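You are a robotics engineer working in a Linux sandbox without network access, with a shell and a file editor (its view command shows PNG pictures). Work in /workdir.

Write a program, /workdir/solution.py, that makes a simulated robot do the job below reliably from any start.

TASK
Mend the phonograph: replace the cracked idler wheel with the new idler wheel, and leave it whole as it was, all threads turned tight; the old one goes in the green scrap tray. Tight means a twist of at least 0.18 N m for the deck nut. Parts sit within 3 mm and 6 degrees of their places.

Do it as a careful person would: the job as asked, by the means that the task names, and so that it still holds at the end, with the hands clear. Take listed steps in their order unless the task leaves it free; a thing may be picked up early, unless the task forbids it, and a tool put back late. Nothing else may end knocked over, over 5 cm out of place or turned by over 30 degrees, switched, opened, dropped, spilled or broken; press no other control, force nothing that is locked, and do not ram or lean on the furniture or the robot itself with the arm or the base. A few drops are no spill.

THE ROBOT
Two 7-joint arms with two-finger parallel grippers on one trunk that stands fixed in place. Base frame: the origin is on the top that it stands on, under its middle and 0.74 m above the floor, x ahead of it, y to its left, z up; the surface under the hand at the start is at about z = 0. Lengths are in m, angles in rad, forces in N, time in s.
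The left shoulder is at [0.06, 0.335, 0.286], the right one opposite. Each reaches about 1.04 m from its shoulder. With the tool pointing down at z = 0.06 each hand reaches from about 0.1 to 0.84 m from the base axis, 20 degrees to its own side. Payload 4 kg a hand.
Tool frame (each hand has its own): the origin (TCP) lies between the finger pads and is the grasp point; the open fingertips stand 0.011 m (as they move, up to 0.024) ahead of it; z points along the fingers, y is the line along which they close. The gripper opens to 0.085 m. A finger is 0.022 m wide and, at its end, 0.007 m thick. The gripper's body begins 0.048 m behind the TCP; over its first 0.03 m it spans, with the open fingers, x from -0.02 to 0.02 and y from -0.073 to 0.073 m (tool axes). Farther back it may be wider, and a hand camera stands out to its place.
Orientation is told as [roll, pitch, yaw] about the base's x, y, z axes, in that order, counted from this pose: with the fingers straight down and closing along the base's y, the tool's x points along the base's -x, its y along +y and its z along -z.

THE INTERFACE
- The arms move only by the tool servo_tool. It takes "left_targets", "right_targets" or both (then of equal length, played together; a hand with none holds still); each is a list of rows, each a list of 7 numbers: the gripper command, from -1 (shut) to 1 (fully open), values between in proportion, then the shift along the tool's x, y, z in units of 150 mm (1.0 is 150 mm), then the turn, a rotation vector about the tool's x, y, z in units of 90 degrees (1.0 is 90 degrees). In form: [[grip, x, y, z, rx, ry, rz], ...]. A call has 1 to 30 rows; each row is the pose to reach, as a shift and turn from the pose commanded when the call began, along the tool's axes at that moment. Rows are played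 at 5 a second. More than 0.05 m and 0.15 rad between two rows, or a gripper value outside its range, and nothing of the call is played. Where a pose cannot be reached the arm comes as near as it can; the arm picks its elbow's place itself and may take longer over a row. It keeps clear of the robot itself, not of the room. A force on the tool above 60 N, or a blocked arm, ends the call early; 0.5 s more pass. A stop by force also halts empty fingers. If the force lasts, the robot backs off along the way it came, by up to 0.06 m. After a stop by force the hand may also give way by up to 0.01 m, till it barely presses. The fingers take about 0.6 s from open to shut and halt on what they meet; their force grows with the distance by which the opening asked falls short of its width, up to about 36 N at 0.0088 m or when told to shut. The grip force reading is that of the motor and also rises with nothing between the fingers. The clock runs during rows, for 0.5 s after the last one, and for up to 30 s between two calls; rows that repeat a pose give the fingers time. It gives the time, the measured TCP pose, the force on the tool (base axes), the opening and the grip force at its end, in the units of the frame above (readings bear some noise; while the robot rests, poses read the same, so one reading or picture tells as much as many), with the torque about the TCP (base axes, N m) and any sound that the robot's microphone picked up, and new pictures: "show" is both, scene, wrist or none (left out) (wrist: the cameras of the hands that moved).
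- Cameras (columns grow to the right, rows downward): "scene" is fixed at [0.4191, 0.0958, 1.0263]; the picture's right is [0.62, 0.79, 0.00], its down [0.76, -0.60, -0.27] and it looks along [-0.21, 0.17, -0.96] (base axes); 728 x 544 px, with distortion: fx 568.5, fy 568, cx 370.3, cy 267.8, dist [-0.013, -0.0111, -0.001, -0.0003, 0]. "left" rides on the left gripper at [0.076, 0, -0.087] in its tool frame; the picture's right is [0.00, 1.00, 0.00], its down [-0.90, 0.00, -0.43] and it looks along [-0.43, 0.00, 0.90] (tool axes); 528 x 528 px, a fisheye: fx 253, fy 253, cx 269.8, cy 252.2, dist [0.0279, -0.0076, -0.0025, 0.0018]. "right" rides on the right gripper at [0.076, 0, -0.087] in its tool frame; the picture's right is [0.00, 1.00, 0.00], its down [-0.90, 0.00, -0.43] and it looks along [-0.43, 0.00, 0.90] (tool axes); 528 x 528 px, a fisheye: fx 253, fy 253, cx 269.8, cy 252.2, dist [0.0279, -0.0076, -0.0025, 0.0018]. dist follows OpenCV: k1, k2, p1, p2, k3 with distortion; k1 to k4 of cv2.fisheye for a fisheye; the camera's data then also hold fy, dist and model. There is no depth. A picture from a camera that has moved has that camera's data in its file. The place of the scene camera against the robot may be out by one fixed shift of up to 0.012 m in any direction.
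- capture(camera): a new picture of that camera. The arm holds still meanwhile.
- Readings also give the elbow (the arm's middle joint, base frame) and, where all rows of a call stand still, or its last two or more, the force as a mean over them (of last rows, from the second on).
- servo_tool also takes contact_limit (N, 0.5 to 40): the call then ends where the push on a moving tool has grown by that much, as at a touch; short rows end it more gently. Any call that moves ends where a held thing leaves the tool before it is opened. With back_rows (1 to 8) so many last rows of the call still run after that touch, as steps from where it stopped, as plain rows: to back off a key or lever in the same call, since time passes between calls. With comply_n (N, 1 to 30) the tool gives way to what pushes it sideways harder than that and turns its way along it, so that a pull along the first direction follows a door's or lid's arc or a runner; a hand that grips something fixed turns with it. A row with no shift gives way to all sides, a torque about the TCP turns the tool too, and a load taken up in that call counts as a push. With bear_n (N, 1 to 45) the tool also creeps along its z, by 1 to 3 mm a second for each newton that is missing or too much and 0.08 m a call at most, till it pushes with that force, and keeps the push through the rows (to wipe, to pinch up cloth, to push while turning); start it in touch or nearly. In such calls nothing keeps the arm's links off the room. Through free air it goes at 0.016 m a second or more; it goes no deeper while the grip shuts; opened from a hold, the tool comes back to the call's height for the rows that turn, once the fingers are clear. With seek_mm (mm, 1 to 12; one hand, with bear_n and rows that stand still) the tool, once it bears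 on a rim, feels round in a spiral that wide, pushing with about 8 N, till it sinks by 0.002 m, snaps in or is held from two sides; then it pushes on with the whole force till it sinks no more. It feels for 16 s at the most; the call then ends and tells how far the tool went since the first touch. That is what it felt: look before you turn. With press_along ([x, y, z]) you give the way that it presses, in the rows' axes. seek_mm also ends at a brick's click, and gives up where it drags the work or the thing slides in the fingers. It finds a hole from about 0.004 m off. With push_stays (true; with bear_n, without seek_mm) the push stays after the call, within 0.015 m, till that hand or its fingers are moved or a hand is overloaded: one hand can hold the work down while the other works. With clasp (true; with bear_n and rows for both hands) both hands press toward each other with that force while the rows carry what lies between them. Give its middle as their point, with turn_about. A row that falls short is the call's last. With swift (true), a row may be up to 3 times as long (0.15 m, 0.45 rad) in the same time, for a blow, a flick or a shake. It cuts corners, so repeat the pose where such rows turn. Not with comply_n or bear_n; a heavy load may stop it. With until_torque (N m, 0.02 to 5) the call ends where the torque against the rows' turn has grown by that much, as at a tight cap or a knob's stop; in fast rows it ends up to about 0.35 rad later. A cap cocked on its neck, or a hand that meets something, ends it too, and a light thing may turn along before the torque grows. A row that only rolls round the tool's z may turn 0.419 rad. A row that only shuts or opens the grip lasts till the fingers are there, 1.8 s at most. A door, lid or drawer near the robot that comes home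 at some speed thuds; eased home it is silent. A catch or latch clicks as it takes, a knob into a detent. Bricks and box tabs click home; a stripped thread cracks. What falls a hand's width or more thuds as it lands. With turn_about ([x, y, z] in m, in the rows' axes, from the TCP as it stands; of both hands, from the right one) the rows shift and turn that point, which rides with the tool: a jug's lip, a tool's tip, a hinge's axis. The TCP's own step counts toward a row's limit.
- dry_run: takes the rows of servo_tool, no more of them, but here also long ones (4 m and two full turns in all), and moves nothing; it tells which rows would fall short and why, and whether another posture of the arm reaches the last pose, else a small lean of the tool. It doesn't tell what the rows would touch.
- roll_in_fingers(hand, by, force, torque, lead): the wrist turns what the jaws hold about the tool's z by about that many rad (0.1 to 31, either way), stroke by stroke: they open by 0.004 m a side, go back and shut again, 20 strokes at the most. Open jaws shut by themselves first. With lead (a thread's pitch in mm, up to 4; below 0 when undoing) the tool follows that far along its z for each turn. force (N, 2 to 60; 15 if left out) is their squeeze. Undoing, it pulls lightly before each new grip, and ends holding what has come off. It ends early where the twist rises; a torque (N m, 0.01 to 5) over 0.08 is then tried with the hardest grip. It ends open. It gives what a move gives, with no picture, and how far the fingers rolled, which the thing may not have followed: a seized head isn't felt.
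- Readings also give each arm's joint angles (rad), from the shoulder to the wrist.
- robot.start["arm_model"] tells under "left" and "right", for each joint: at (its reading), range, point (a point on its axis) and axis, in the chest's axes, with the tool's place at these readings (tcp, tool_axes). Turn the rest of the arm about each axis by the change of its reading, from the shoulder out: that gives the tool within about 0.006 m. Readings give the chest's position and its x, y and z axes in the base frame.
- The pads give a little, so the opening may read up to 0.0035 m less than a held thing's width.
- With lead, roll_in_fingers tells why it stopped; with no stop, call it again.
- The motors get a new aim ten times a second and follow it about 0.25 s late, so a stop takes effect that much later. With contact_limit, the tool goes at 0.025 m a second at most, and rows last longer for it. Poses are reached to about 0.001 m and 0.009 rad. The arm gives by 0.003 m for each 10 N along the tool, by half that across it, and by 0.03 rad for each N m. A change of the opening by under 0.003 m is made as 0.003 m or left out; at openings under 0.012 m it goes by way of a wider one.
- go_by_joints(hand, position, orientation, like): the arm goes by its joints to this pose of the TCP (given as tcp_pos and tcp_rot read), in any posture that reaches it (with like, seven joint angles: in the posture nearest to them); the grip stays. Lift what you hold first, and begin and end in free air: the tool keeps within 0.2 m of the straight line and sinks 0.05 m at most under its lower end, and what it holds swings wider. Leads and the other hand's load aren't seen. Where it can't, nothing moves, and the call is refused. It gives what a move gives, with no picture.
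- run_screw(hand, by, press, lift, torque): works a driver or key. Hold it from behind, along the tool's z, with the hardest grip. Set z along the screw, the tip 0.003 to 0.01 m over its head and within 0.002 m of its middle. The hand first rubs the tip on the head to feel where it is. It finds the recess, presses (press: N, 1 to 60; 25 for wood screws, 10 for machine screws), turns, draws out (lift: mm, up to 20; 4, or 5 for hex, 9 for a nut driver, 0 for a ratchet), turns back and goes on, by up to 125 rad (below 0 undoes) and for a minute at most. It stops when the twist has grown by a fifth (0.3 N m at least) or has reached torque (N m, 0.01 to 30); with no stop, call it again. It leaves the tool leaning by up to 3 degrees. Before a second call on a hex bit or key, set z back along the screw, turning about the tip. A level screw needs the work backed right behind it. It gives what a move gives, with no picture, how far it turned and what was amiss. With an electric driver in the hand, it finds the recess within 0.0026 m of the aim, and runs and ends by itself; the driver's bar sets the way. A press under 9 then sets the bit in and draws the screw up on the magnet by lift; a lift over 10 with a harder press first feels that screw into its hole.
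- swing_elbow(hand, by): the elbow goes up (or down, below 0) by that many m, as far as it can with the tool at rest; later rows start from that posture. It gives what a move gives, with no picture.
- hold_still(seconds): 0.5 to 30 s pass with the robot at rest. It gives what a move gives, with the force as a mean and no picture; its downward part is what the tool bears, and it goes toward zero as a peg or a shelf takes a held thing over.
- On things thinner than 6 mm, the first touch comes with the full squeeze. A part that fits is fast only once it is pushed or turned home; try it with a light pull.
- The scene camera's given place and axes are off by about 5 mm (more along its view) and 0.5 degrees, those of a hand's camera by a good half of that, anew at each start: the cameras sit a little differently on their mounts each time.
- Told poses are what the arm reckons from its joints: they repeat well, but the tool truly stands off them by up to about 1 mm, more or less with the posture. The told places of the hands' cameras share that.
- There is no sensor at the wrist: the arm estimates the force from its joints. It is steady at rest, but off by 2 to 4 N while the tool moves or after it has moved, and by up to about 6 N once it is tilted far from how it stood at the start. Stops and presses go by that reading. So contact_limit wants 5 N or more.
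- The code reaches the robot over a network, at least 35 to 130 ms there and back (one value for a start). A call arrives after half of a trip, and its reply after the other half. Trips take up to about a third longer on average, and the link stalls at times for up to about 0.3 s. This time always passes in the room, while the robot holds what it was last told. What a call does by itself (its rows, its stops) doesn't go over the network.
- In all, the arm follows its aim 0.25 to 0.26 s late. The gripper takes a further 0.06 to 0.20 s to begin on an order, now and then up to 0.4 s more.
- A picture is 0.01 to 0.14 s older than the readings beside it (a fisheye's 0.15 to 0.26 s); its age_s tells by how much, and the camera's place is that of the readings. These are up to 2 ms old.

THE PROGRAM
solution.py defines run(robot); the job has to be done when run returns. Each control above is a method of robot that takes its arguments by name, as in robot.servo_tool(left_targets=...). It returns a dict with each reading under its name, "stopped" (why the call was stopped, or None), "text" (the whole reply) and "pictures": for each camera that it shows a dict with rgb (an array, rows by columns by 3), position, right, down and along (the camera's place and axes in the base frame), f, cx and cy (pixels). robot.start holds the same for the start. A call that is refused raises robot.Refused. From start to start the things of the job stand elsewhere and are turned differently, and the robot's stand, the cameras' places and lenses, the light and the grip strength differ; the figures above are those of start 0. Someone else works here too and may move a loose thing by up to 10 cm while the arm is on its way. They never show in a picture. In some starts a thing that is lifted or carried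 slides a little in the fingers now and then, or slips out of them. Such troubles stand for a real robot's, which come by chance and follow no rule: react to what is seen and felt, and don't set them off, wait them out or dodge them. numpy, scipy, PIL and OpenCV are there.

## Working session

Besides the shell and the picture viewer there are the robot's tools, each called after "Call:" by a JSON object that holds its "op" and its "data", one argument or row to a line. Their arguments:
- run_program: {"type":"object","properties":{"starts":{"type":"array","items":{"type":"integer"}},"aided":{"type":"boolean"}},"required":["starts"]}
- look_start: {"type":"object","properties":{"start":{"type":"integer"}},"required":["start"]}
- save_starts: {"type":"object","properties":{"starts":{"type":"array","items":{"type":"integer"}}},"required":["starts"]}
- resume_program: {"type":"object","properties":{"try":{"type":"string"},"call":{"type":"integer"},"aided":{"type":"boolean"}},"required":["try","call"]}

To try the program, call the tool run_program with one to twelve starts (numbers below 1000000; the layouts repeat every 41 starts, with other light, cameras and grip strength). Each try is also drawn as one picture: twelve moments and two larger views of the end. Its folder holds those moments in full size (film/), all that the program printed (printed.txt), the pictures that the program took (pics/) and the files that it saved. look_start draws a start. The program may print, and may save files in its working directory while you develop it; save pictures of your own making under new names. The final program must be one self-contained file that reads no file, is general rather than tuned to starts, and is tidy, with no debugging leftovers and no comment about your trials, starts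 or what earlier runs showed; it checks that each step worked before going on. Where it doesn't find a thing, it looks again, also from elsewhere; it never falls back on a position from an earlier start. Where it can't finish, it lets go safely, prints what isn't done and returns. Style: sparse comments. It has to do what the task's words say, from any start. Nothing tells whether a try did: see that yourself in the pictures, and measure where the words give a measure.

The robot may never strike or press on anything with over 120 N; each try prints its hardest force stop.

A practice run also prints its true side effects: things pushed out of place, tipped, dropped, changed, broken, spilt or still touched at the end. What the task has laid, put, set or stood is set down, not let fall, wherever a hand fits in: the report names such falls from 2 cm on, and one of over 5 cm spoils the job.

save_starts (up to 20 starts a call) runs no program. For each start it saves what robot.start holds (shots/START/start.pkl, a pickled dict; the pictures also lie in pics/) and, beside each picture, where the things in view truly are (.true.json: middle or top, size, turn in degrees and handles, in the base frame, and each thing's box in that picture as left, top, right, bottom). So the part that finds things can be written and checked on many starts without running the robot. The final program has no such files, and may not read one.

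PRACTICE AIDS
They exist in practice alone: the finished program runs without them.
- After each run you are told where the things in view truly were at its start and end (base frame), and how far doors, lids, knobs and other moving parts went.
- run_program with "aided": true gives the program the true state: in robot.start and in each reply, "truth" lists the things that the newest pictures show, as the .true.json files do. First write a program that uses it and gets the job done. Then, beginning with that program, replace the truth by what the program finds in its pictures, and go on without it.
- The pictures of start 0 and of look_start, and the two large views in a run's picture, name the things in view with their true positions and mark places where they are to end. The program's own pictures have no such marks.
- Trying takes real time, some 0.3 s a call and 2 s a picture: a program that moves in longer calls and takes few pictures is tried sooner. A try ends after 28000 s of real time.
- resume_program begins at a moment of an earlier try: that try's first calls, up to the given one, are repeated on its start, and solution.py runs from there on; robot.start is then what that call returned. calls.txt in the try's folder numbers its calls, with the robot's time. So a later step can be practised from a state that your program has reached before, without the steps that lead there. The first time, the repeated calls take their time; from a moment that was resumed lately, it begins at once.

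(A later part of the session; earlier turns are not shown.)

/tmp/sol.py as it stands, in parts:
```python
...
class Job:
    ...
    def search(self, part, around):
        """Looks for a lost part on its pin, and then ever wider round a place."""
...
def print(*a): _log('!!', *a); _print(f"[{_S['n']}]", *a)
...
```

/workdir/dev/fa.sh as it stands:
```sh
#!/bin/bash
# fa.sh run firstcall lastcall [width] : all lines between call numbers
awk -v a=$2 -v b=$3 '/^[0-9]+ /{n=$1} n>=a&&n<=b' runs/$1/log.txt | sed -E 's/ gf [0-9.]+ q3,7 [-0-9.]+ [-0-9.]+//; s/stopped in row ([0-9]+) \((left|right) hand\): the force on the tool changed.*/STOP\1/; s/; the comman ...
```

Call:
{"op": "run_program", "data": {
  "starts": [19,21,1,34,29,10,5,7,16,27,40,11],
  "aided": true
}}

```text
start 19: the program ran to its end; ended at 1043 s after 516 calls; force stops 0; side effects: none; picture: runs/021_start19/film.png
truly, at the start (base frame, m): phonograph case middle [0.411, 0.155, 0.053], turned 147.0 degrees; new idler wheel middle [0.637, 0.104, 0.009], turned 49.0 degrees; deck plate middle [0.429, 0.137, 0.064], turned 147.0 degrees; turntable platter middle [0.429, 0.137, 0.079], turned 147.0 degrees; singles adaptor ring middle [0.429, 0.137, 0.086], turned 147.0 degrees; deck nut middle [0.461, 0.026, 0.067], turned 147.0 degrees; deck nut middle [0.397, 0.249, 0.067], turned 147.0 degrees; spindle cap middle [0.429, 0.137, 0.104], turned 147.0 degrees; green scrap tray top [0.151, 0.045, 0.004], turned 36.0 degrees; leaflet middle [0.416, -0.201, 0.133], turned 175.0 degrees; scrap tray middle [0.151, 0.045, 0.011], turned -144.0 degrees
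truly, at the end (base frame, m): phonograph case middle [0.411, 0.155, 0.053], turned 148.0 degrees; deck plate middle [0.43, 0.137, 0.064], turned 148.0 degrees; turntable platter middle [0.43, 0.137, 0.079], turned 147.0 degrees; singles adaptor ring middle [0.43, 0.138, 0.086], turned 148.0 degrees; deck nut middle [0.462, 0.026, 0.066], turned -56.0 degrees; deck nut middle [0.397, 0.249, 0.067], turned -91.0 degrees; spindle cap middle [0.429, 0.137, 0.104], turned 147.0 degrees; cracked idler wheel middle [0.15, 0.046, 0.013], turned 66.0 degrees; green scrap tray top [0.151, 0.045, 0.004], turned 36.0 degrees
[184] Trying again: the keeper cap does not come off.
end 1042.8 s 516 calls, cpu 22

start 21: the program ran to its end; ended at 1357 s after 644 calls; force stops 0; side effects: none; picture: runs/021_start21/film.png
truly, at the start (base frame, m): phonograph case middle [0.283, -0.278, 0.053], turned 88.0 degrees; new idler wheel middle [0.003, -0.439, 0.009], turned 169.0 degrees; deck plate middle [0.277, -0.302, 0.064], turned 88.0 degrees; turntable platter middle [0.277, -0.302, 0.079], turned 88.0 degrees; singles adaptor ring middle [0.277, -0.302, 0.086], turned 88.0 degrees; deck nut middle [0.197, -0.386, 0.067], turned 88.0 degrees; deck nut middle [0.357, -0.218, 0.067], turned 88.0 degrees; spindle cap middle [0.277, -0.302, 0.104], turned 88.0 degrees; green scrap tray top [0.055, -0.175, 0.004], turned -122.0 degrees
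truly, at the end (base frame, m): phonograph case middle [0.283, -0.278, 0.053], turned 88.0 degrees; deck plate middle [0.277, -0.303, 0.064], turned 88.0 degrees; turntable platter middle [0.277, -0.303, 0.079], turned 88.0 degrees; singles adaptor ring middle [0.277, -0.303, 0.086], turned 88.0 degrees; deck nut middle [0.197, -0.387, 0.067], turned -114.0 degrees; deck nut middle [0.357, -0.219, 0.067], turned -118.0 degrees; spindle cap middle [0.277, -0.303, 0.104], turned 89.0 degrees; cracked idler wheel middle [0.055, -0.176, 0.013], turned 0.0 degrees; green scrap tray top [0.055, -0.175, 0.004], turned -122.0 degrees
end 1357.0 s 644 calls, cpu 20

start 1: the program ran to its end; ended at 911 s after 456 calls; force stops 0; side effects: none; picture: runs/021_start1/film.png
truly, at the start (base frame, m): phonograph case middle [0.36, -0.219, 0.053], turned 151.0 degrees; new idler wheel middle [0.171, -0.37, 0.009], turned -131.0 degrees; deck plate middle [0.379, -0.236, 0.064], turned 151.0 degrees; turntable platter middle [0.379, -0.236, 0.079], turned 151.0 degrees; singles adaptor ring middle [0.379, -0.236, 0.086], turned 151.0 degrees; deck nut middle [0.417, -0.346, 0.067], turned 151.0 degrees; deck nut middle [0.342, -0.126, 0.067], turned 151.0 degrees; spindle cap middle [0.379, -0.236, 0.104], turned 151.0 degrees; green scrap tray top [0.078, -0.105, 0.004], turned -46.0 degrees; parts bin middle [0.396, -0.863, 0.063], turned 135.0 degrees
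truly, at the end (base frame, m): phonograph case middle [0.358, -0.22, 0.053], turned 150.0 degrees; new idler wheel middle [0.331, -0.211, 0.034], turned -146.0 degrees; deck plate middle [0.376, -0.237, 0.064], turned 150.0 degrees; turntable platter middle [0.377, -0.237, 0.079], turned -177.0 degrees; singles adaptor ring middle [0.376, -0.237, 0.086], turned 149.0 degrees; idler keeper cap middle [0.332, -0.211, 0.049], turned 151.0 degrees; deck nut middle [0.415, -0.347, 0.067], turned -54.0 degrees; deck nut middle [0.34, -0.127, 0.066], turned -49.0 degrees; spindle cap middle [0.378, -0.237, 0.104], turned 151.0 degrees; cracked idler wheel middle [0.076, -0.103, 0.013], turned 133.0 degrees; green scrap tray top [0.078, -0.105, 0.004], turned -46.0 degrees
end 910.9 s 456 calls, cpu 21

start 34: the program ran to its end; ended at 1360 s after 719 calls; force stops 0; side effects: none; picture: runs/021_start34/film.png
truly, at the start (base frame, m): phonograph case middle [0.269, 0.296, 0.053], turned -107.0 degrees; new idler wheel middle [0.019, 0.499, 0.009], turned 179.0 degrees; deck plate middle [0.281, 0.319, 0.064], turned -107.0 degrees; turntable platter middle [0.281, 0.319, 0.079], turned -107.0 degrees; singles adaptor ring middle [0.281, 0.319, 0.086], turned -107.0 degrees; deck nut middle [0.38, 0.38, 0.067], turned -107.0 degrees; deck nut middle [0.182, 0.258, 0.067], turned -107.0 degrees; spindle cap middle [0.281, 0.319, 0.104], turned -107.0 degrees; green scrap tray top [0.049, 0.206, 0.004], turned 89.0 degrees; leaflet middle [0.544, 0.27, 0.133], turned -94.0 degrees; parts bin middle [0.48, -0.2, 0.063], turned -90.0 degrees
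truly, at the end (base frame, m): phonograph case middle [0.268, 0.296, 0.053], turned -107.0 degrees; deck plate middle [0.28, 0.319, 0.064], turned -107.0 degrees; turntable platter middle [0.28, 0.319, 0.079], turned -107.0 degrees; singles adaptor ring middle [0.28, 0.32, 0.086], turned -114.0 degrees; deck nut middle [0.379, 0.38, 0.067], turned 57.0 degrees; deck nut middle [0.182, 0.258, 0.066], turned 60.0 degrees; spindle cap middle [0.28, 0.319, 0.104], turned -108.0 degrees; cracked idler wheel middle [0.049, 0.209, 0.013], turned 58.0 degrees; green scrap tray top [0.049, 0.206, 0.004], turned 89.0 degrees; leaflet middle [0.544, 0.27, 0.133], turned -94.0 degrees
end 1359.7 s 719 calls, cpu 21

start 29: the program ran to its end; ended at 972 s after 475 calls; force stops 0; side effects: none; picture: runs/021_start29/film.png
truly, at the start (base frame, m): phonograph case middle [0.293, 0.302, 0.053], turned -96.0 degrees; new idler wheel middle [0.194, 0.559, 0.009], turned -80.0 degrees; deck plate middle [0.301, 0.326, 0.064], turned -96.0 degrees; turntable platter middle [0.301, 0.326, 0.079], turned -96.0 degrees; singles adaptor ring middle [0.301, 0.326, 0.086], turned -96.0 degrees; deck nut middle [0.387, 0.404, 0.067], turned -96.0 degrees; deck nut middle [0.215, 0.248, 0.067], turned -96.0 degrees; spindle cap middle [0.301, 0.326, 0.104], turned -96.0 degrees; green scrap tray top [0.181, 0.04, 0.004], turned 124.0 degrees; leaflet middle [0.563, 0.138, 0.133], turned -99.0 degrees; parts bin middle [0.58, 0.74, 0.063], turned -90.0 degrees; scrap tray middle [0.181, 0.04, 0.011], turned -56.0 degrees
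truly, at the end (base frame, m): phonograph case middle [0.293, 0.301, 0.053], turned -97.0 degrees; deck plate middle [0.301, 0.325, 0.064], turned -96.0 degrees; turntable platter middle [0.3, 0.326, 0.079], turned -96.0 degrees; singles adaptor ring middle [0.3, 0.326, 0.086], turned -96.0 degrees; deck nut middle [0.387, 0.403, 0.067], turned 54.0 degrees; deck nut middle [0.214, 0.248, 0.067], turned 160.0 degrees; spindle cap middle [0.301, 0.325, 0.104], turned -97.0 degrees; cracked idler wheel middle [0.181, 0.038, 0.013], turned -99.0 degrees; green scrap tray top [0.181, 0.04, 0.004], turned 124.0 degrees; leaflet middle [0.563, 0.138, 0.133], turned -99.0 degrees
end 971.8 s 475 calls, cpu 20

start 10: the program ran to its end; ended at 935 s after 455 calls; force stops 0; side effects: none; picture: runs/021_start10/film.png
truly, at the start (base frame, m): phonograph case middle [0.276, 0.026, 0.053], turned -27.0 degrees; new idler wheel middle [0.129, -0.25, 0.009], turned -35.0 degrees; deck plate middle [0.256, 0.042, 0.064], turned -27.0 degrees; turntable platter middle [0.256, 0.042, 0.079], turned -27.0 degrees; singles adaptor ring middle [0.256, 0.042, 0.086], turned -27.0 degrees; deck nut middle [0.213, 0.15, 0.067], turned -27.0 degrees; deck nut middle [0.298, -0.066, 0.067], turned -27.0 degrees; spindle cap middle [0.256, 0.042, 0.104], turned -27.0 degrees; green scrap tray top [0.539, 0.051, 0.004], turned -171.0 degrees; leaflet middle [0.352, 0.373, 0.133], turned 4.0 degrees; scrap tray middle [0.539, 0.051, 0.011], turned 9.0 degrees
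truly, at the end (base frame, m): phonograph case middle [0.275, 0.025, 0.053], turned -27.0 degrees; new idler wheel middle [0.302, 0.017, 0.034], turned -118.0 degrees; deck plate middle [0.254, 0.041, 0.064], turned -27.0 degrees; turntable platter middle [0.255, 0.04, 0.079], turned -27.0 degrees; singles adaptor ring middle [0.254, 0.04, 0.086], turned -26.0 degrees; idler keeper cap middle [0.302, 0.017, 0.049], turned -27.0 degrees; deck nut middle [0.213, 0.149, 0.066], turned 110.0 degrees; deck nut middle [0.297, -0.067, 0.066], turned 143.0 degrees; spindle cap middle [0.255, 0.041, 0.104], turned -26.0 degrees; cracked idler wheel middle [0.543, 0.053, 0.013], turned 8.0 degrees; green scrap tray top [0.54, 0.051, 0.004], turned -171.0 degrees
[201] Trying again: the fingers missed the new wheel.
[205] Trying again: the new wheel is not where it was.
end 935.1 s 455 calls, cpu 22

start 5: the program ran to its end; ended at 957 s after 468 calls; force stops 0; side effects: none; picture: runs/021_start5/film.png
truly, at the start (base frame, m): phonograph case middle [0.404, 0.049, 0.053], turned 155.0 degrees; new idler wheel middle [0.634, 0.03, 0.009], turned 135.0 degrees; deck plate middle [0.425, 0.034, 0.064], turned 155.0 degrees; turntable platter middle [0.425, 0.034, 0.079], turned 155.0 degrees; singles adaptor ring middle [0.425, 0.034, 0.086], turned 155.0 degrees; deck nut middle [0.471, -0.072, 0.067], turned 155.0 degrees; deck nut middle [0.378, 0.14, 0.067], turned 155.0 degrees; spindle cap middle [0.425, 0.034, 0.104], turned 155.0 degrees; green scrap tray top [0.148, -0.03, 0.004], turned 18.0 degrees; leaflet middle [0.359, -0.266, 0.133], turned 166.0 degrees
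truly, at the end (base frame, m): phonograph case middle [0.405, 0.049, 0.053], turned 155.0 degrees; deck plate middle [0.426, 0.033, 0.064], turned 155.0 degrees; turntable platter middle [0.425, 0.034, 0.079], turned 155.0 degrees; singles adaptor ring middle [0.425, 0.033, 0.086], turned 155.0 degrees; deck nut middle [0.472, -0.073, 0.066], turned -82.0 degrees; deck nut middle [0.379, 0.14, 0.066], turned -80.0 degrees; spindle cap middle [0.425, 0.034, 0.104], turned 156.0 degrees; cracked idler wheel middle [0.147, -0.029, 0.013], turned 136.0 degrees; green scrap tray top [0.148, -0.03, 0.004], turned 18.0 degrees; leaflet middle [0.359, -0.266, 0.133], turned 166.0 degrees
end 957.0 s 468 calls, cpu 25

start 7: the program ran to its end; ended at 966 s after 464 calls; force stops 0; side effects: none; picture: runs/021_start7/film.png
truly, at the start (base frame, m): phonograph case middle [0.294, -0.096, 0.053], turned 32.0 degrees; new idler wheel middle [0.062, -0.146, 0.009], turned 67.0 degrees; deck plate middle [0.27, -0.105, 0.064], turned 32.0 degrees; turntable platter middle [0.27, -0.105, 0.079], turned 32.0 degrees; singles adaptor ring middle [0.27, -0.105, 0.086], turned 32.0 degrees; deck nut middle [0.155, -0.085, 0.067], turned 32.0 degrees; deck nut middle [0.384, -0.125, 0.067], turned 32.0 degrees; spindle cap middle [0.27, -0.105, 0.104], turned 32.0 degrees; green scrap tray top [0.578, -0.05, 0.004], turned -158.0 degrees; leaflet middle [0.411, 0.216, 0.133], turned -3.0 degrees; scrap tray middle [0.578, -0.05, 0.011], turned 22.0 degrees
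truly, at the end (base frame, m): phonograph case middle [0.294, -0.097, 0.053], turned 31.0 degrees; deck plate middle [0.27, -0.106, 0.064], turned 31.0 degrees; turntable platter middle [0.269, -0.106, 0.079], turned 31.0 degrees; singles adaptor ring middle [0.27, -0.105, 0.086], turned 31.0 degrees; deck nut middle [0.155, -0.085, 0.066], turned -175.0 degrees; deck nut middle [0.384, -0.126, 0.066], turned -154.0 degrees; spindle cap middle [0.27, -0.105, 0.104], turned 32.0 degrees; cracked idler wheel middle [0.581, -0.053, 0.013], turned 23.0 degrees; green scrap tray top [0.578, -0.05, 0.004], turned -158.0 degrees; leaflet middle [0.411, 0.216, 0.133], turned -3.0 degrees
end 966.2 s 464 calls, cpu 22

start 16: the program ran to its end; ended at 890 s after 429 calls; force stops 0; side effects: none; picture: runs/021_start16/film.png
truly, at the start (base frame, m): phonograph case middle [0.348, -0.273, 0.053], turned -65.0 degrees; new idler wheel middle [0.323, -0.008, 0.009], turned 166.0 degrees; deck plate middle [0.342, -0.248, 0.064], turned -65.0 degrees; turntable platter middle [0.342, -0.248, 0.079], turned -65.0 degrees; singles adaptor ring middle [0.342, -0.248, 0.086], turned -65.0 degrees; deck nut middle [0.375, -0.137, 0.067], turned -65.0 degrees; deck nut middle [0.308, -0.36, 0.067], turned -65.0 degrees; spindle cap middle [0.342, -0.248, 0.104], turned -65.0 degrees; green scrap tray top [0.283, -0.54, 0.004], turned 62.0 degrees; scrap tray middle [0.283, -0.54, 0.011], turned -118.0 degrees; leaflet middle [0.675, -0.404, 0.133], turned -93.0 degrees; parts bin middle [0.58, 0.24, 0.063], turned -90.0 degrees
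truly, at the end (base frame, m): phonograph case middle [0.346, -0.274, 0.053], turned -65.0 degrees; new idler wheel middle [0.362, -0.297, 0.034], turned 86.0 degrees; deck plate middle [0.34, -0.249, 0.064], turned -65.0 degrees; turntable platter middle [0.34, -0.249, 0.079], turned -62.0 degrees; singles adaptor ring middle [0.34, -0.25, 0.086], turned -65.0 degrees; deck nut middle [0.372, -0.137, 0.067], turned 71.0 degrees; deck nut middle [0.307, -0.36, 0.067], turned 89.0 degrees; spindle cap middle [0.34, -0.249, 0.104], turned -65.0 degrees; cracked idler wheel middle [0.286, -0.539, 0.013], turned -75.0 degrees; green scrap tray top [0.284, -0.54, 0.004], turned 62.0 degrees
[384] Trying again: the fingers missed the adaptor ring.
[390] Trying again: the adaptor ring had to be sought.
end 890.2 s 429 calls, cpu 20

start 27: the program ran to its end; ended at 1031 s after 561 calls; force stops 0; side effects: none; picture: runs/021_start27/film.png
truly, at the start (base frame, m): phonograph case middle [0.277, -0.133, 0.053], turned -96.0 degrees; new idler wheel middle [0.009, -0.211, 0.009], turned 2.0 degrees; deck plate middle [0.285, -0.109, 0.064], turned -96.0 degrees; turntable platter middle [0.285, -0.109, 0.079], turned -96.0 degrees; singles adaptor ring middle [0.285, -0.109, 0.086], turned -96.0 degrees; deck nut middle [0.37, -0.03, 0.067], turned -96.0 degrees; deck nut middle [0.199, -0.187, 0.067], turned -96.0 degrees; spindle cap middle [0.285, -0.109, 0.104], turned -96.0 degrees; green scrap tray top [0.27, -0.431, 0.004], turned 112.0 degrees; leaflet middle [0.537, -0.309, 0.133], turned -94.0 degrees; scrap tray middle [0.27, -0.431, 0.011], turned -68.0 degrees
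truly, at the end (base frame, m): phonograph case middle [0.276, -0.132, 0.053], turned -96.0 degrees; deck plate middle [0.283, -0.108, 0.064], turned -96.0 degrees; turntable platter middle [0.283, -0.108, 0.079], turned -94.0 degrees; singles adaptor ring middle [0.283, -0.107, 0.086], turned -95.0 degrees; deck nut middle [0.368, -0.029, 0.067], turned 21.0 degrees; deck nut middle [0.198, -0.187, 0.066], turned 49.0 degrees; spindle cap middle [0.283, -0.108, 0.104], turned -91.0 degrees; cracked idler wheel middle [0.27, -0.433, 0.013], turned 170.0 degrees; green scrap tray top [0.27, -0.431, 0.004], turned 112.0 degrees
[489] Trying again: the platter is no longer in the hand.
end 1031.4 s 561 calls, cpu 20

start 40: the program ran to its end; ended at 873 s after 455 calls; force stops 0; side effects: none; picture: runs/021_start40/film.png
truly, at the start (base frame, m): phonograph case middle [0.428, 0.087, 0.053], turned -136.0 degrees; new idler wheel middle [0.489, -0.132, 0.009], turned 95.0 degrees; deck plate middle [0.449, 0.101, 0.064], turned -136.0 degrees; turntable platter middle [0.449, 0.101, 0.079], turned -136.0 degrees; singles adaptor ring middle [0.449, 0.101, 0.086], turned -136.0 degrees; deck nut middle [0.565, 0.107, 0.067], turned -136.0 degrees; deck nut middle [0.333, 0.096, 0.067], turned -136.0 degrees; spindle cap middle [0.449, 0.101, 0.104], turned -136.0 degrees; green scrap tray top [0.175, 0.072, 0.004], turned 4.0 degrees; scrap tray middle [0.175, 0.072, 0.011], turned -176.0 degrees
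truly, at the end (base frame, m): phonograph case middle [0.425, 0.089, 0.053], turned -136.0 degrees; deck plate middle [0.446, 0.103, 0.064], turned -136.0 degrees; turntable platter middle [0.447, 0.103, 0.079], turned -136.0 degrees; singles adaptor ring middle [0.446, 0.103, 0.086], turned -135.0 degrees; deck nut middle [0.563, 0.108, 0.066], turned 53.0 degrees; deck nut middle [0.331, 0.097, 0.066], turned 11.0 degrees; spindle cap middle [0.447, 0.103, 0.104], turned -138.0 degrees; cracked idler wheel middle [0.175, 0.071, 0.013], turned 154.0 degrees; green scrap tray top [0.175, 0.072, 0.004], turned 4.0 degrees
[315] Trying again: the rear nut is no longer in the hand.
end 872.8 s 455 calls, cpu 20

start 11: the program ran to its end; ended at 961 s after 473 calls; force stops 0; side effects: none; picture: runs/021_start11/film.png
truly, at the start (base frame, m): phonograph case middle [0.253, -0.112, 0.053], turned 23.0 degrees; new idler wheel middle [0.19, 0.102, 0.009], turned -69.0 degrees; deck plate middle [0.228, -0.117, 0.064], turned 23.0 degrees; turntable platter middle [0.228, -0.117, 0.079], turned 23.0 degrees; singles adaptor ring middle [0.228, -0.117, 0.086], turned 23.0 degrees; deck nut middle [0.118, -0.08, 0.067], turned 23.0 degrees; deck nut middle [0.338, -0.154, 0.067], turned 23.0 degrees; spindle cap middle [0.228, -0.117, 0.104], turned 23.0 degrees; green scrap tray top [0.541, -0.027, 0.004], turned 163.0 degrees; scrap tray middle [0.541, -0.027, 0.011], turned -17.0 degrees; leaflet middle [0.377, 0.303, 0.133], turned 6.0 degrees
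truly, at the end (base frame, m): phonograph case middle [0.253, -0.112, 0.053], turned 23.0 degrees; deck plate middle [0.228, -0.118, 0.064], turned 23.0 degrees; turntable platter middle [0.227, -0.117, 0.079], turned 22.0 degrees; singles adaptor ring middle [0.227, -0.116, 0.086], turned 22.0 degrees; deck nut middle [0.118, -0.08, 0.066], turned -146.0 degrees; deck nut middle [0.338, -0.154, 0.066], turned 169.0 degrees; spindle cap middle [0.228, -0.117, 0.104], turned 23.0 degrees; cracked idler wheel middle [0.542, -0.026, 0.013], turned 16.0 degrees; green scrap tray top [0.541, -0.027, 0.004], turned 163.0 degrees; leaflet middle [0.377, 0.303, 0.133], turned 6.0 degrees
[349] Trying again: the rear nut is no longer in the hand.
end 960.6 s 473 calls, cpu 25
```

```bash
cd /workdir; dev/fa.sh 021_start19 194 216 185 | grep -v settle; grep -n "PLAN platter\|fit platter\|held\|on pin" runs/021_start1/log.txt | tail -22 | cut -c1-170; cat > dev/tq.py <<'E'
import sys,glob,re
for f in sorted(glob.glob(f'runs/{sys.argv[1]}_*/log.txt')):
    out=[];cur=[];base=None
    for l in open(f):
        m=re.search(r'^(\d+) \S+ (\S+) .* Tz (\S+) w (\S+) gf (\S+)',l)
        if not m: continue
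        if 'tighten' in m.group(2): cur.append(float(m.group(3)))
        elif cur:
            if 'let_go' in m.group(2): out.append(f"{cur[-1]:.2f}-{cur[0]:.2f}={cur[-1]-cur[0]:.2f} (open {float(m.group(3)):.2f}) n{len(cur)}")
            cur=[]
    print(f.split('/')[1],' | '.join(out))
E
python dev/tq.py 021
```

```text
194 469.0 take/seize/shift l 3 [0.385,0.1656,0.0702] [-0.002,-0.002,2.184] F [0.8,1.8,0.1] Tz 0.28 w 0.0307 
195 471.7 take/case_held_down/unfold/jump r 0 [0.3597,-0.2398,0.4695] [-0.002,-0.003,1.572] F [-1.2,0.9,-0.7] Tz 0.24 w 0.0851 
196 476.1 take/case_held_down/travel r 19 [0.5515,0.124,0.1471] [0.009,-0.419,2.386] F [-0.2,-0.4,-2.8] Tz -0.09 w 0.0 
197 480.8 take/case_held_down/shift r 20 [0.5221,0.151,0.0559] [0.009,-0.419,2.386] F [-0.8,0.5,-1.5] Tz 0.05 w 0.0 
198 482.9 take/case_held_down/shift r 8 [0.5223,0.1512,0.0486] [0.009,-0.419,2.384] F [-1.4,-0.2,-0.4] Tz 0.01 w 0.0 STOP7
199 485.1 take/case_held_down/bear_down r 8 [0.5223,0.1512,0.0485] [0.003,-0.422,2.389] F [-10.8,-10.9,28.0] Tz -0.03 w 0.0 
200 486.3 take/lift/grip l 1 [0.3845,0.1649,0.0706] [0.0,0.0,2.182] F [-1.9,0.2,0.7] Tz 0.17 w 0.016 
201 487.4 take/lift/pull_off/shift l 3 [0.3844,0.1649,0.0706] [0.0,0.0,2.182] F [-0.7,-1.0,-2.9] Tz 0.17 w 0.016 
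202 488.8 take/lift/pull_off/shift l 4 [0.3845,0.1649,0.0706] [0.002,-0.001,2.182] F [-1.3,-0.9,-7.4] Tz 0.19 w 0.016 
203 490.2 take/lift/pull_off/shift l 4 [0.3845,0.1649,0.0707] [0.002,-0.001,2.182] F [-0.2,-1.6,-12.0] Tz 0.18 w 0.0157 
204 491.6 take/lift/pull_off/shift l 4 [0.3844,0.1651,0.0707] [0.002,0.0,2.182] F [0.9,-2.0,-17.1] Tz 0.2 w 0.0157 
205 492.9 take/lift/pull_off/shift l 4 [0.3869,0.1642,0.0809] [-0.005,0.0,2.182] F [-0.1,0.6,0.8] Tz 0.22 w 0.0157 heard: pop
206 494.1 take/case_held_down/shift r 3 [0.5224,0.1513,0.0486] [0.003,-0.42,2.391] F [-5.6,-4.8,12.0] Tz 0.04 w 0.0 
207 496.2 take/case_held_down r 7 [0.5518,0.1248,0.1278] [0.002,-0.414,2.393] F [-0.5,1.4,-1.9] Tz 0.32 w 0.0 
208 500.6 take/case_held_down/travel r 19 [0.3601,-0.2407,0.4694] [0.0,0.002,1.578] F [-0.3,0.7,-1.7] Tz 0.07 w 0.0 
209 503.3 take/case_held_down/fold/jump r 0 [0.4495,-0.3299,0.7606] [-0.855,0.286,1.813] F [-0.8,0.6,-2.6] Tz -0.05 w 0.0 
210 506.5 set_down/go/travel l 13 [0.3691,-0.012,0.0399] [-0.002,0.0,1.807] F [1.0,0.2,0.0] Tz 0.23 w 0.0157 
211 508.7 set_down/shift l 12 [0.3695,-0.0125,0.0277] [-0.002,0.0,1.807] F [-0.1,1.2,2.0] Tz 0.29 w 0.0157 STOP8
212 509.7 set_down/let_go/grip l 1 [0.3695,-0.0124,0.0276] [-0.002,0.0,1.807] F [-0.2,1.0,1.6] Tz 0.31 w 0.0294 
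213 510.6 set_down/let_go/shift l 2 [0.3695,-0.012,0.0458] [-0.002,0.002,1.807] F [0.1,1.4,0.0] Tz 0.12 w 0.0294 
## DONE keeper cap table 510.6
## PLAN old wheel tray -> tray left lean 0 turn 7 [0.15 0.05 0.   1.15]
214 513.1 take/go/raise_elbow l 0 [0.3695,-0.0123,0.0456] [-0.002,0.0,1.805] F [-0.2,1.6,0.7] Tz 0.19 w 0.0294 
215 516.5 take/go/travel l 14 [0.3843,0.1661,0.1088] [0.003,-0.007,2.712] F [0.3,1.6,0.0] Tz 0.32 w 0.0294 
216 516.5 take/sight_part/look
   refine 1 moved [-0.4 -0.5  0. ] -0.04 sup 0.88 
81:## PLAN platter table -> table right lean 0 turn 68 [ 0.21  0.05  0.   -2.88]
265:   held est-true [-0.1 -1.3 -0. ] yaw 146.0 tilt 0 toolx [ 0.39 -0.92]
273:226 486.2 fit/thread_on/bear_down l 2 [0.3328, -0.2115, 0.0594] [0.001, 0.016, 1.97] F [0.7, -1.2, 0.0] Tz -0.01 w 0.0155 gf 38.7 q3,7 -0.12 -0.005 the left tool went
274:   on pin new wheel foot-seat [-0.3 -0.1  0.2] case-true 
296:   held est-true [-0.5 -0.2  0.4] yaw -151.0 tilt 0 toolx [0.99 0.14]
304:   on pin keeper cap foot-seat [0.3 0.2 1.9] case-true 
334:   held est-true [0.4 0.3 0.5] yaw -151.0 tilt 0 toolx [0.96 0.27]
340:   on pin deck plate foot-seat [0.  0.3 0.5] case-true 
360:   held est-true [-0.3 -0.8 -0.5] yaw 20.0 tilt 0 toolx [-0.73  0.68]
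366:   on pin front nut foot-seat [-0.2 -0.1  5.6] case-true [ 0.7 -0.3]
422:   held est-true [-1.  -0.3 -0.1] yaw 26.0 tilt 0 toolx [0.05 1.  ]
430:   on pin rear nut foot-seat [ 0.4 -0.4  6.4] case-true [-1.5 -0.6]
472:## PLAN platter seat -> seat right lean 0 turn 68 [ 0.38 -0.24  0.06  2.63]
479:   fit platter moved [0.3 0.3 0. ] 0.0 sup 1.0 est-true [ 0.2 -0.9  0. ] yaw -0.3 tilt 0
488:   fit platter moved [ 0.1  0.  -0.3] 0.0 sup 0.99 est-true [-0.7 -0.4  0.7] yaw -0.3 tilt 0
489:   held est-true [-0.8 -0.5  1. ] yaw -151.0 tilt 0 toolx [0.79 0.62]
495:   on pin platter foot-seat [ 0.4 -0.3  0.3] case-true [-0.  -0.3]
514:   held est-true [-1.1 -0.4  0.6] yaw -151.0 tilt 1 toolx [0.96 0.27]
522:433 876.4 fit/thread_on/bear_down r 2 [0.3741, -0.2375, 0.1021] [0.002, 0.003, -2.878] F [2.9, -0.1, 1.3] Tz 0.1 w 0.037 gf 38.9 q3,7 -0.173 -0.154 the right tool wen
523:   on pin adaptor ring foot-seat [-1.9  0.2 -2. ] case-true [ 0.6 -0.6]
538:   held est-true [-1.1 -0.1  0.4] yaw -150.0 tilt 0 toolx [0.92 0.39]
542:   on pin spindle cap foot-seat [ 0.6 -0.   1.5] case-true [ 0.3 -0.7]
021_start1 0.40--0.04=0.44 (open -0.04) n10 | 0.55-0.01=0.54 (open 0.16) n10
021_start10 0.25--0.09=0.34 (open -0.06) n10 | 0.41--0.31=0.72 (open -0.09) n10
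021_start11 0.65-0.24=0.41 (open 0.15) n14 | 0.75--0.08=0.83 (open 0.16) n13
021_start16 0.61--0.12=0.73 (open 0.03) n10 | 0.51--0.04=0.55 (open 0.06) n10
021_start19 0.74-0.12=0.62 (open 0.12) n8 | 0.42-0.14=0.28 (open -0.05) n10
021_start21 0.32--0.12=0.44 (open -0.19) n9 | 0.20--0.47=0.67 (open -0.18) n9
021_start27 0.44-0.09=0.35 (open 0.05) n14 | 0.58-0.21=0.37 (open 0.13) n6
021_start29 0.51-0.03=0.48 (open 0.09) n10 | 0.49--0.01=0.50 (open 0.05) n9
021_start34 0.49--0.11=0.60 (open 0.01) n10 | 0.22-0.06=0.16 (open -0.06) n11
021_start40 0.61-0.01=0.60 (open 0.06) n7 | 0.55--0.02=0.57 (open 0.03) n6
021_start5 0.42--0.27=0.69 (open -0.07) n7 | 0.33-0.19=0.14 (open -0.12) n7
021_start7 0.36--0.41=0.77 (open -0.08) n11 | 0.45--0.22=0.67 (open -0.09) n10
```

```bash
cd /workdir; dev/fa.sh 021_start40 308 322 175; echo; dev/fa.sh 021_start11 343 356 175 | grep -v sweep; echo; dev/fa.sh 021_start27 484 496 175 | grep -v sweep
```

```text
308 627.1 take/go/raise_elbow l 0 [0.3298,0.0968,0.1091] [-0.009,0.005,-2.702] F [0.7,-0.3,-1.4] Tz -0.07 w 0.0388 
309 631.2 take/go/travel l 18 [0.3889,-0.154,0.0781] [0.0,0.005,2.166] F [-0.1,1.3,-0.1] Tz 0.09 w 0.0388 
310 631.2 take/sight_part/look
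   fit rear nut moved [-0.1  0.1  0. ] 0.0 sup 0.85 est-true [-1.2  1.5  0. ] yaw -166.3 tilt 0
311 632.8 take/seize/settle l 4 [0.3885,-0.1535,0.0435] [0.0,0.003,2.166] F [-0.1,-0.4,1.0] Tz 0.07 w 0.0388 
312 634.9 take/seize/shift l 4 [0.3889,-0.154,0.0286] [0.0,0.005,2.166] F [-0.3,-0.7,1.1] Tz 0.15 w 0.0388 
313 635.9 take/lift/grip l 1 [0.3888,-0.154,0.0285] [0.0,0.005,2.166] F [-0.4,-0.8,1.1] Tz 0.15 w 0.024 
314 636.8 take/lift/shift l 2 [0.3891,-0.1541,0.0348] [0.0,0.005,2.166] F [-0.6,0.2,-0.2] Tz 0.03 w 0.024 
315 638.0 fit/go/travel l 25 [0.3934,-0.1505,0.1504] [0.003,0.005,2.199] F [-0.6,-0.4,-0.5] Tz 0.08 w 0.0 stopped in row 4 (left hand): the held thing left the tool
!! Trying again: the rear nut is no longer in the hand.
316 639.1 recover/grip l 1 [0.3933,-0.1507,0.1505] [0.003,0.005,2.199] F [-0.8,-0.5,-0.3] Tz 0.06 w 0.012 
317 640.5 recover/shift l 3 [0.3934,-0.1511,0.1755] [0.003,0.005,2.199] F [-0.8,-0.2,-1.5] Tz 0.07 w 0.012 
318 641.9 recover/search/views_of/go/travel l 4 [0.373,-0.1291,0.18] [0.004,0.003,2.168] F [0.4,-0.5,-1.6] Tz 0.07 w 0.0848 
319 641.9 recover/search/views_of/look
   fit rear nut moved [2.2 6.3 0. ] 0.0 sup 0.3 est-true [233.   17.4   6. ] yaw -145.7 tilt 0
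   sweep yellow 1 0.16 0.002 [ 0.4  -0.16  0.    2.07] 0.75
   fit rear nut moved [-3.   6.2  0. ] 0.0 sup 0.61 est-true [-0.9  1.1  0. ] yaw 128.5 tilt 0
   sweep yellow 1 0.16 0.002 [ 0.33 -0.28  0.    2.07] 0.03
   sweep yellow 1 0.16 0.002 [ 0.55 -0.28  0.    2.07] 0.24
   sweep yellow 1 0.16 0.002 [0.41 0.01 0.   2.07] 0.4
   fit rear nut moved [-5.6 -5.6  0. ] 0.0 sup 0.0 est-true [ 72.4 -96.7 -38. ] yaw 108.5 tilt 0
   sweep yellow 1 0.16 0.002 [0.39 0.   0.   2.07] 0.4
   fit rear nut moved [0. 0. 0.] 0.0 sup 0.0 est-true [ 62.6 -95.   -4. ] yaw 108.5 tilt 0
   sweep yellow 1 0.16 0.002 [0.4  0.01 0.   2.07] 0.4
   fit rear nut moved [0. 0. 0.] 0.0 sup 0.0 est-true [ 64.3 -89.9   0. ] yaw 108.5 tilt 0
   sweep yellow 1 0.16 0.002 [ 0.4  -0.02  0.    2.07] 0.4
   fit rear nut moved [0. 0. 0.] 0.0 sup 0.0 est-true [ -5.4 131.2  78. ] yaw 128.5 tilt 0
## PLAN rear nut seat -> seat left lean 0 turn 7 [ 0.56  0.11  0.06 -2.37]
320 645.5 take/go/travel l 7 [0.4012,-0.1487,0.0769] [-0.005,-0.005,2.201] F [-0.1,0.7,1.4] Tz 0.06 w 0.0392 
321 645.5 take/sight_part/look
   fit rear nut moved [ 0.3 -0.2  0. ] 0.0 sup 0.89 est-true [-0.6  0.9  0. ] yaw 128.5 tilt 0
322 646.9 take/seize/settle l 4 [0.4015,-0.1491,0.0427] [-0.005,-0.005,2.201] F [-0.6,-0.9,0.5] Tz 0.07 w 0.0392 

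343 707.2 take/go/travel r 13 [0.3503,0.107,0.0771] [-0.001,0.0,-2.216] F [-0.5,0.0,-1.2] Tz 0.11 w 0.0389 
344 707.2 take/sight_part/look
   fit rear nut moved [-0.7  1.4  0. ] 0.0 sup 0.76 est-true [ 0.3 -0.   0. ] yaw -29.4 tilt 0
345 708.7 take/seize/settle r 4 [0.349,0.1091,0.043] [-0.001,0.0,-2.216] F [0.1,-0.3,-0.3] Tz 0.12 w 0.0389 
346 710.1 take/seize/shift r 4 [0.349,0.109,0.0268] [-0.001,0.0,-2.216] F [-0.1,0.7,-1.0] Tz 0.13 w 0.0389 
347 711.3 take/lift/grip r 1 [0.3491,0.1091,0.0269] [-0.001,0.0,-2.216] F [-0.1,0.9,-0.8] Tz 0.14 w 0.0255 
348 712.3 take/lift/shift r 2 [0.3493,0.1092,0.0341] [-0.001,0.0,-2.216] F [0.0,0.5,-2.1] Tz -0.05 w 0.0255 
349 714.4 fit/go/travel r 24 [0.2772,0.0725,0.1487] [0.003,0.002,-1.707] F [-1.1,1.6,-0.9] Tz 0.17 w 0.0 heard: thud | stopped in row 8 (right hand): the held thing left the t
!! Trying again: the rear nut is no longer in the hand.
350 715.6 recover/grip r 1 [0.2771,0.0726,0.1483] [0.002,0.0,-1.707] F [-1.1,1.8,-1.1] Tz 0.14 w 0.012 
351 716.8 recover/shift r 3 [0.2775,0.0726,0.1735] [0.004,0.002,-1.709] F [-0.7,-0.6,-0.6] Tz 0.15 w 0.012 
352 718.9 recover/search/views_of/go/travel r 7 [0.2769,0.052,0.1798] [0.0,0.0,-2.084] F [-0.1,0.8,-0.8] Tz 0.21 w 0.0851 
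353 718.9 recover/search/views_of/look
   fit rear nut moved [4.9 4.4 0. ] 0.0 sup 0.19 est-true [-214.7   78.7    6. ] yaw -146.2 tilt 0
   fit rear nut moved [-0.3 -5.   0. ] 0.0 sup 0.72 est-true [-0.   0.7  0. ] yaw -48.3 tilt 0
   fit rear nut moved [0. 0. 0.] 0.0 sup 0.0 est-true [-17.5  67.9 -38. ] yaw -19.3 tilt 0
   fit rear nut moved [0. 0. 0.] 0.0 sup 0.0 est-true [-14.6  94.   -4. ] yaw -19.3 tilt 0
   fit rear nut moved [0. 0. 0.] 0.0 sup 0.0 est-true [-27.2  70.9   0. ] yaw -19.3 tilt 0
   fit rear nut moved [-2.8 -1.4  0. ] 0.0 sup 0.0 est-true [-13.3 118.2  19. ] yaw -19.3 tilt 0
## PLAN rear nut seat -> seat left lean 0 turn 352 [ 0.12 -0.08  0.06  0.4 ]
354 726.0 use/go/travel r 25 [0.3603,-0.2395,0.4709] [-0.002,-0.003,1.567] F [-1.0,0.1,0.1] Tz 0.14 w 0.0851 
355 728.7 use/fold/jump r 0 [0.4493,-0.3297,0.7609] [-0.854,0.285,1.812] F [0.3,0.5,-1.4] Tz -0.11 w 0.0851 
356 731.3 use/unfold/jump l 0 [0.3596,0.2392,0.4702] [0.007,0.002,-1.569] F [2.8,0.4,0.3] Tz 0.09 w 0.0851 

484 922.4 take/seize/settle l 2 [0.5095,0.0548,0.062] [0.007,-0.004,2.344] F [-0.9,0.4,0.2] Tz 0.08 w 0.0367 
485 923.3 take/seize/settle l 2 [0.5086,0.0551,0.062] [0.007,-0.002,2.344] F [-0.8,0.0,-0.1] Tz 0.19 w 0.0367 
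486 924.9 take/seize/shift l 5 [0.5087,0.0555,0.0418] [0.007,-0.004,2.344] F [-0.6,0.3,0.7] Tz 0.2 w 0.0367 
487 926.0 take/lift/grip l 1 [0.5088,0.0556,0.042] [0.007,-0.002,2.344] F [-0.4,0.9,1.5] Tz 0.12 w 0.0221 
488 927.0 take/lift/shift l 2 [0.5083,0.0556,0.047] [0.007,-0.004,2.344] F [-0.6,0.8,-3.8] Tz -0.03 w 0.0221 
489 928.2 fit/go/travel l 15 [0.4935,0.0375,0.1662] [-0.005,-0.002,2.306] F [0.4,-0.7,-0.8] Tz 0.19 w 0.0 stopped in row 4 (left hand): the held thing left the tool
!! Trying again: the platter is no longer in the hand.
490 929.3 recover/grip l 1 [0.4932,0.0371,0.1664] [-0.005,-0.002,2.306] F [0.6,-0.5,-0.5] Tz 0.17 w 0.012 
491 930.5 recover/shift l 3 [0.4932,0.0377,0.1911] [-0.005,-0.002,2.306] F [-1.4,0.6,-0.5] Tz -0.1 w 0.012 
492 932.3 recover/search/views_of/go/travel l 6 [0.474,0.0571,0.1799] [0.002,-0.002,2.557] F [-1.2,0.5,-0.8] Tz 0.33 w 0.0851 
493 932.3 recover/search/views_of/look
   fit platter moved [0.5 0.1 0. ] 0.0 sup 0.14 est-true [-226.5 -167.4   62. ] yaw -27.3 tilt 0
   fit platter moved [ 3.7 -0.2  0. ] 0.0 sup 1.0 est-true [-0.3  0.6  0. ] yaw -2.4 tilt 0
   fit platter moved [11.2  4.6  0. ] 0.0 sup 0.21 est-true [  40.2 -147.1   16. ] yaw -2.4 tilt 0
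   fit platter moved [-11.5  13.1   0. ] 0.0 sup 0.21 est-true [-173.5 -160.6   21. ] yaw -2.4 tilt 0
   fit platter moved [14.  -2.3  0. ] 0.0 sup 0.15 est-true [-117.  -153.9   55. ] yaw -2.4 tilt 0
   fit platter moved [12.9 15.   0. ] 0.0 sup 0.14 est-true [-157.6 -155.9   59. ] yaw -2.4 tilt 0
## PLAN platter seat -> seat left lean 0 turn 247 [ 0.28 -0.11  0.06 -1.66]
494 935.8 preview/go/travel l 11 [0.2836,-0.1093,0.174] [-0.004,0.0,2.651] F [-0.3,0.5,0.4] Tz 0.06 w 0.0848 
495 935.8 preview/look
   refine 1 moved [ 0.1 -0.4  0. ] 0.06 sup 0.64 
496 939.3 take/go/travel l 14 [0.5093,0.0618,0.092] [0.003,0.0,3.096] F [-1.1,-0.1,0.1] Tz 0.11 w 0.0372 
```

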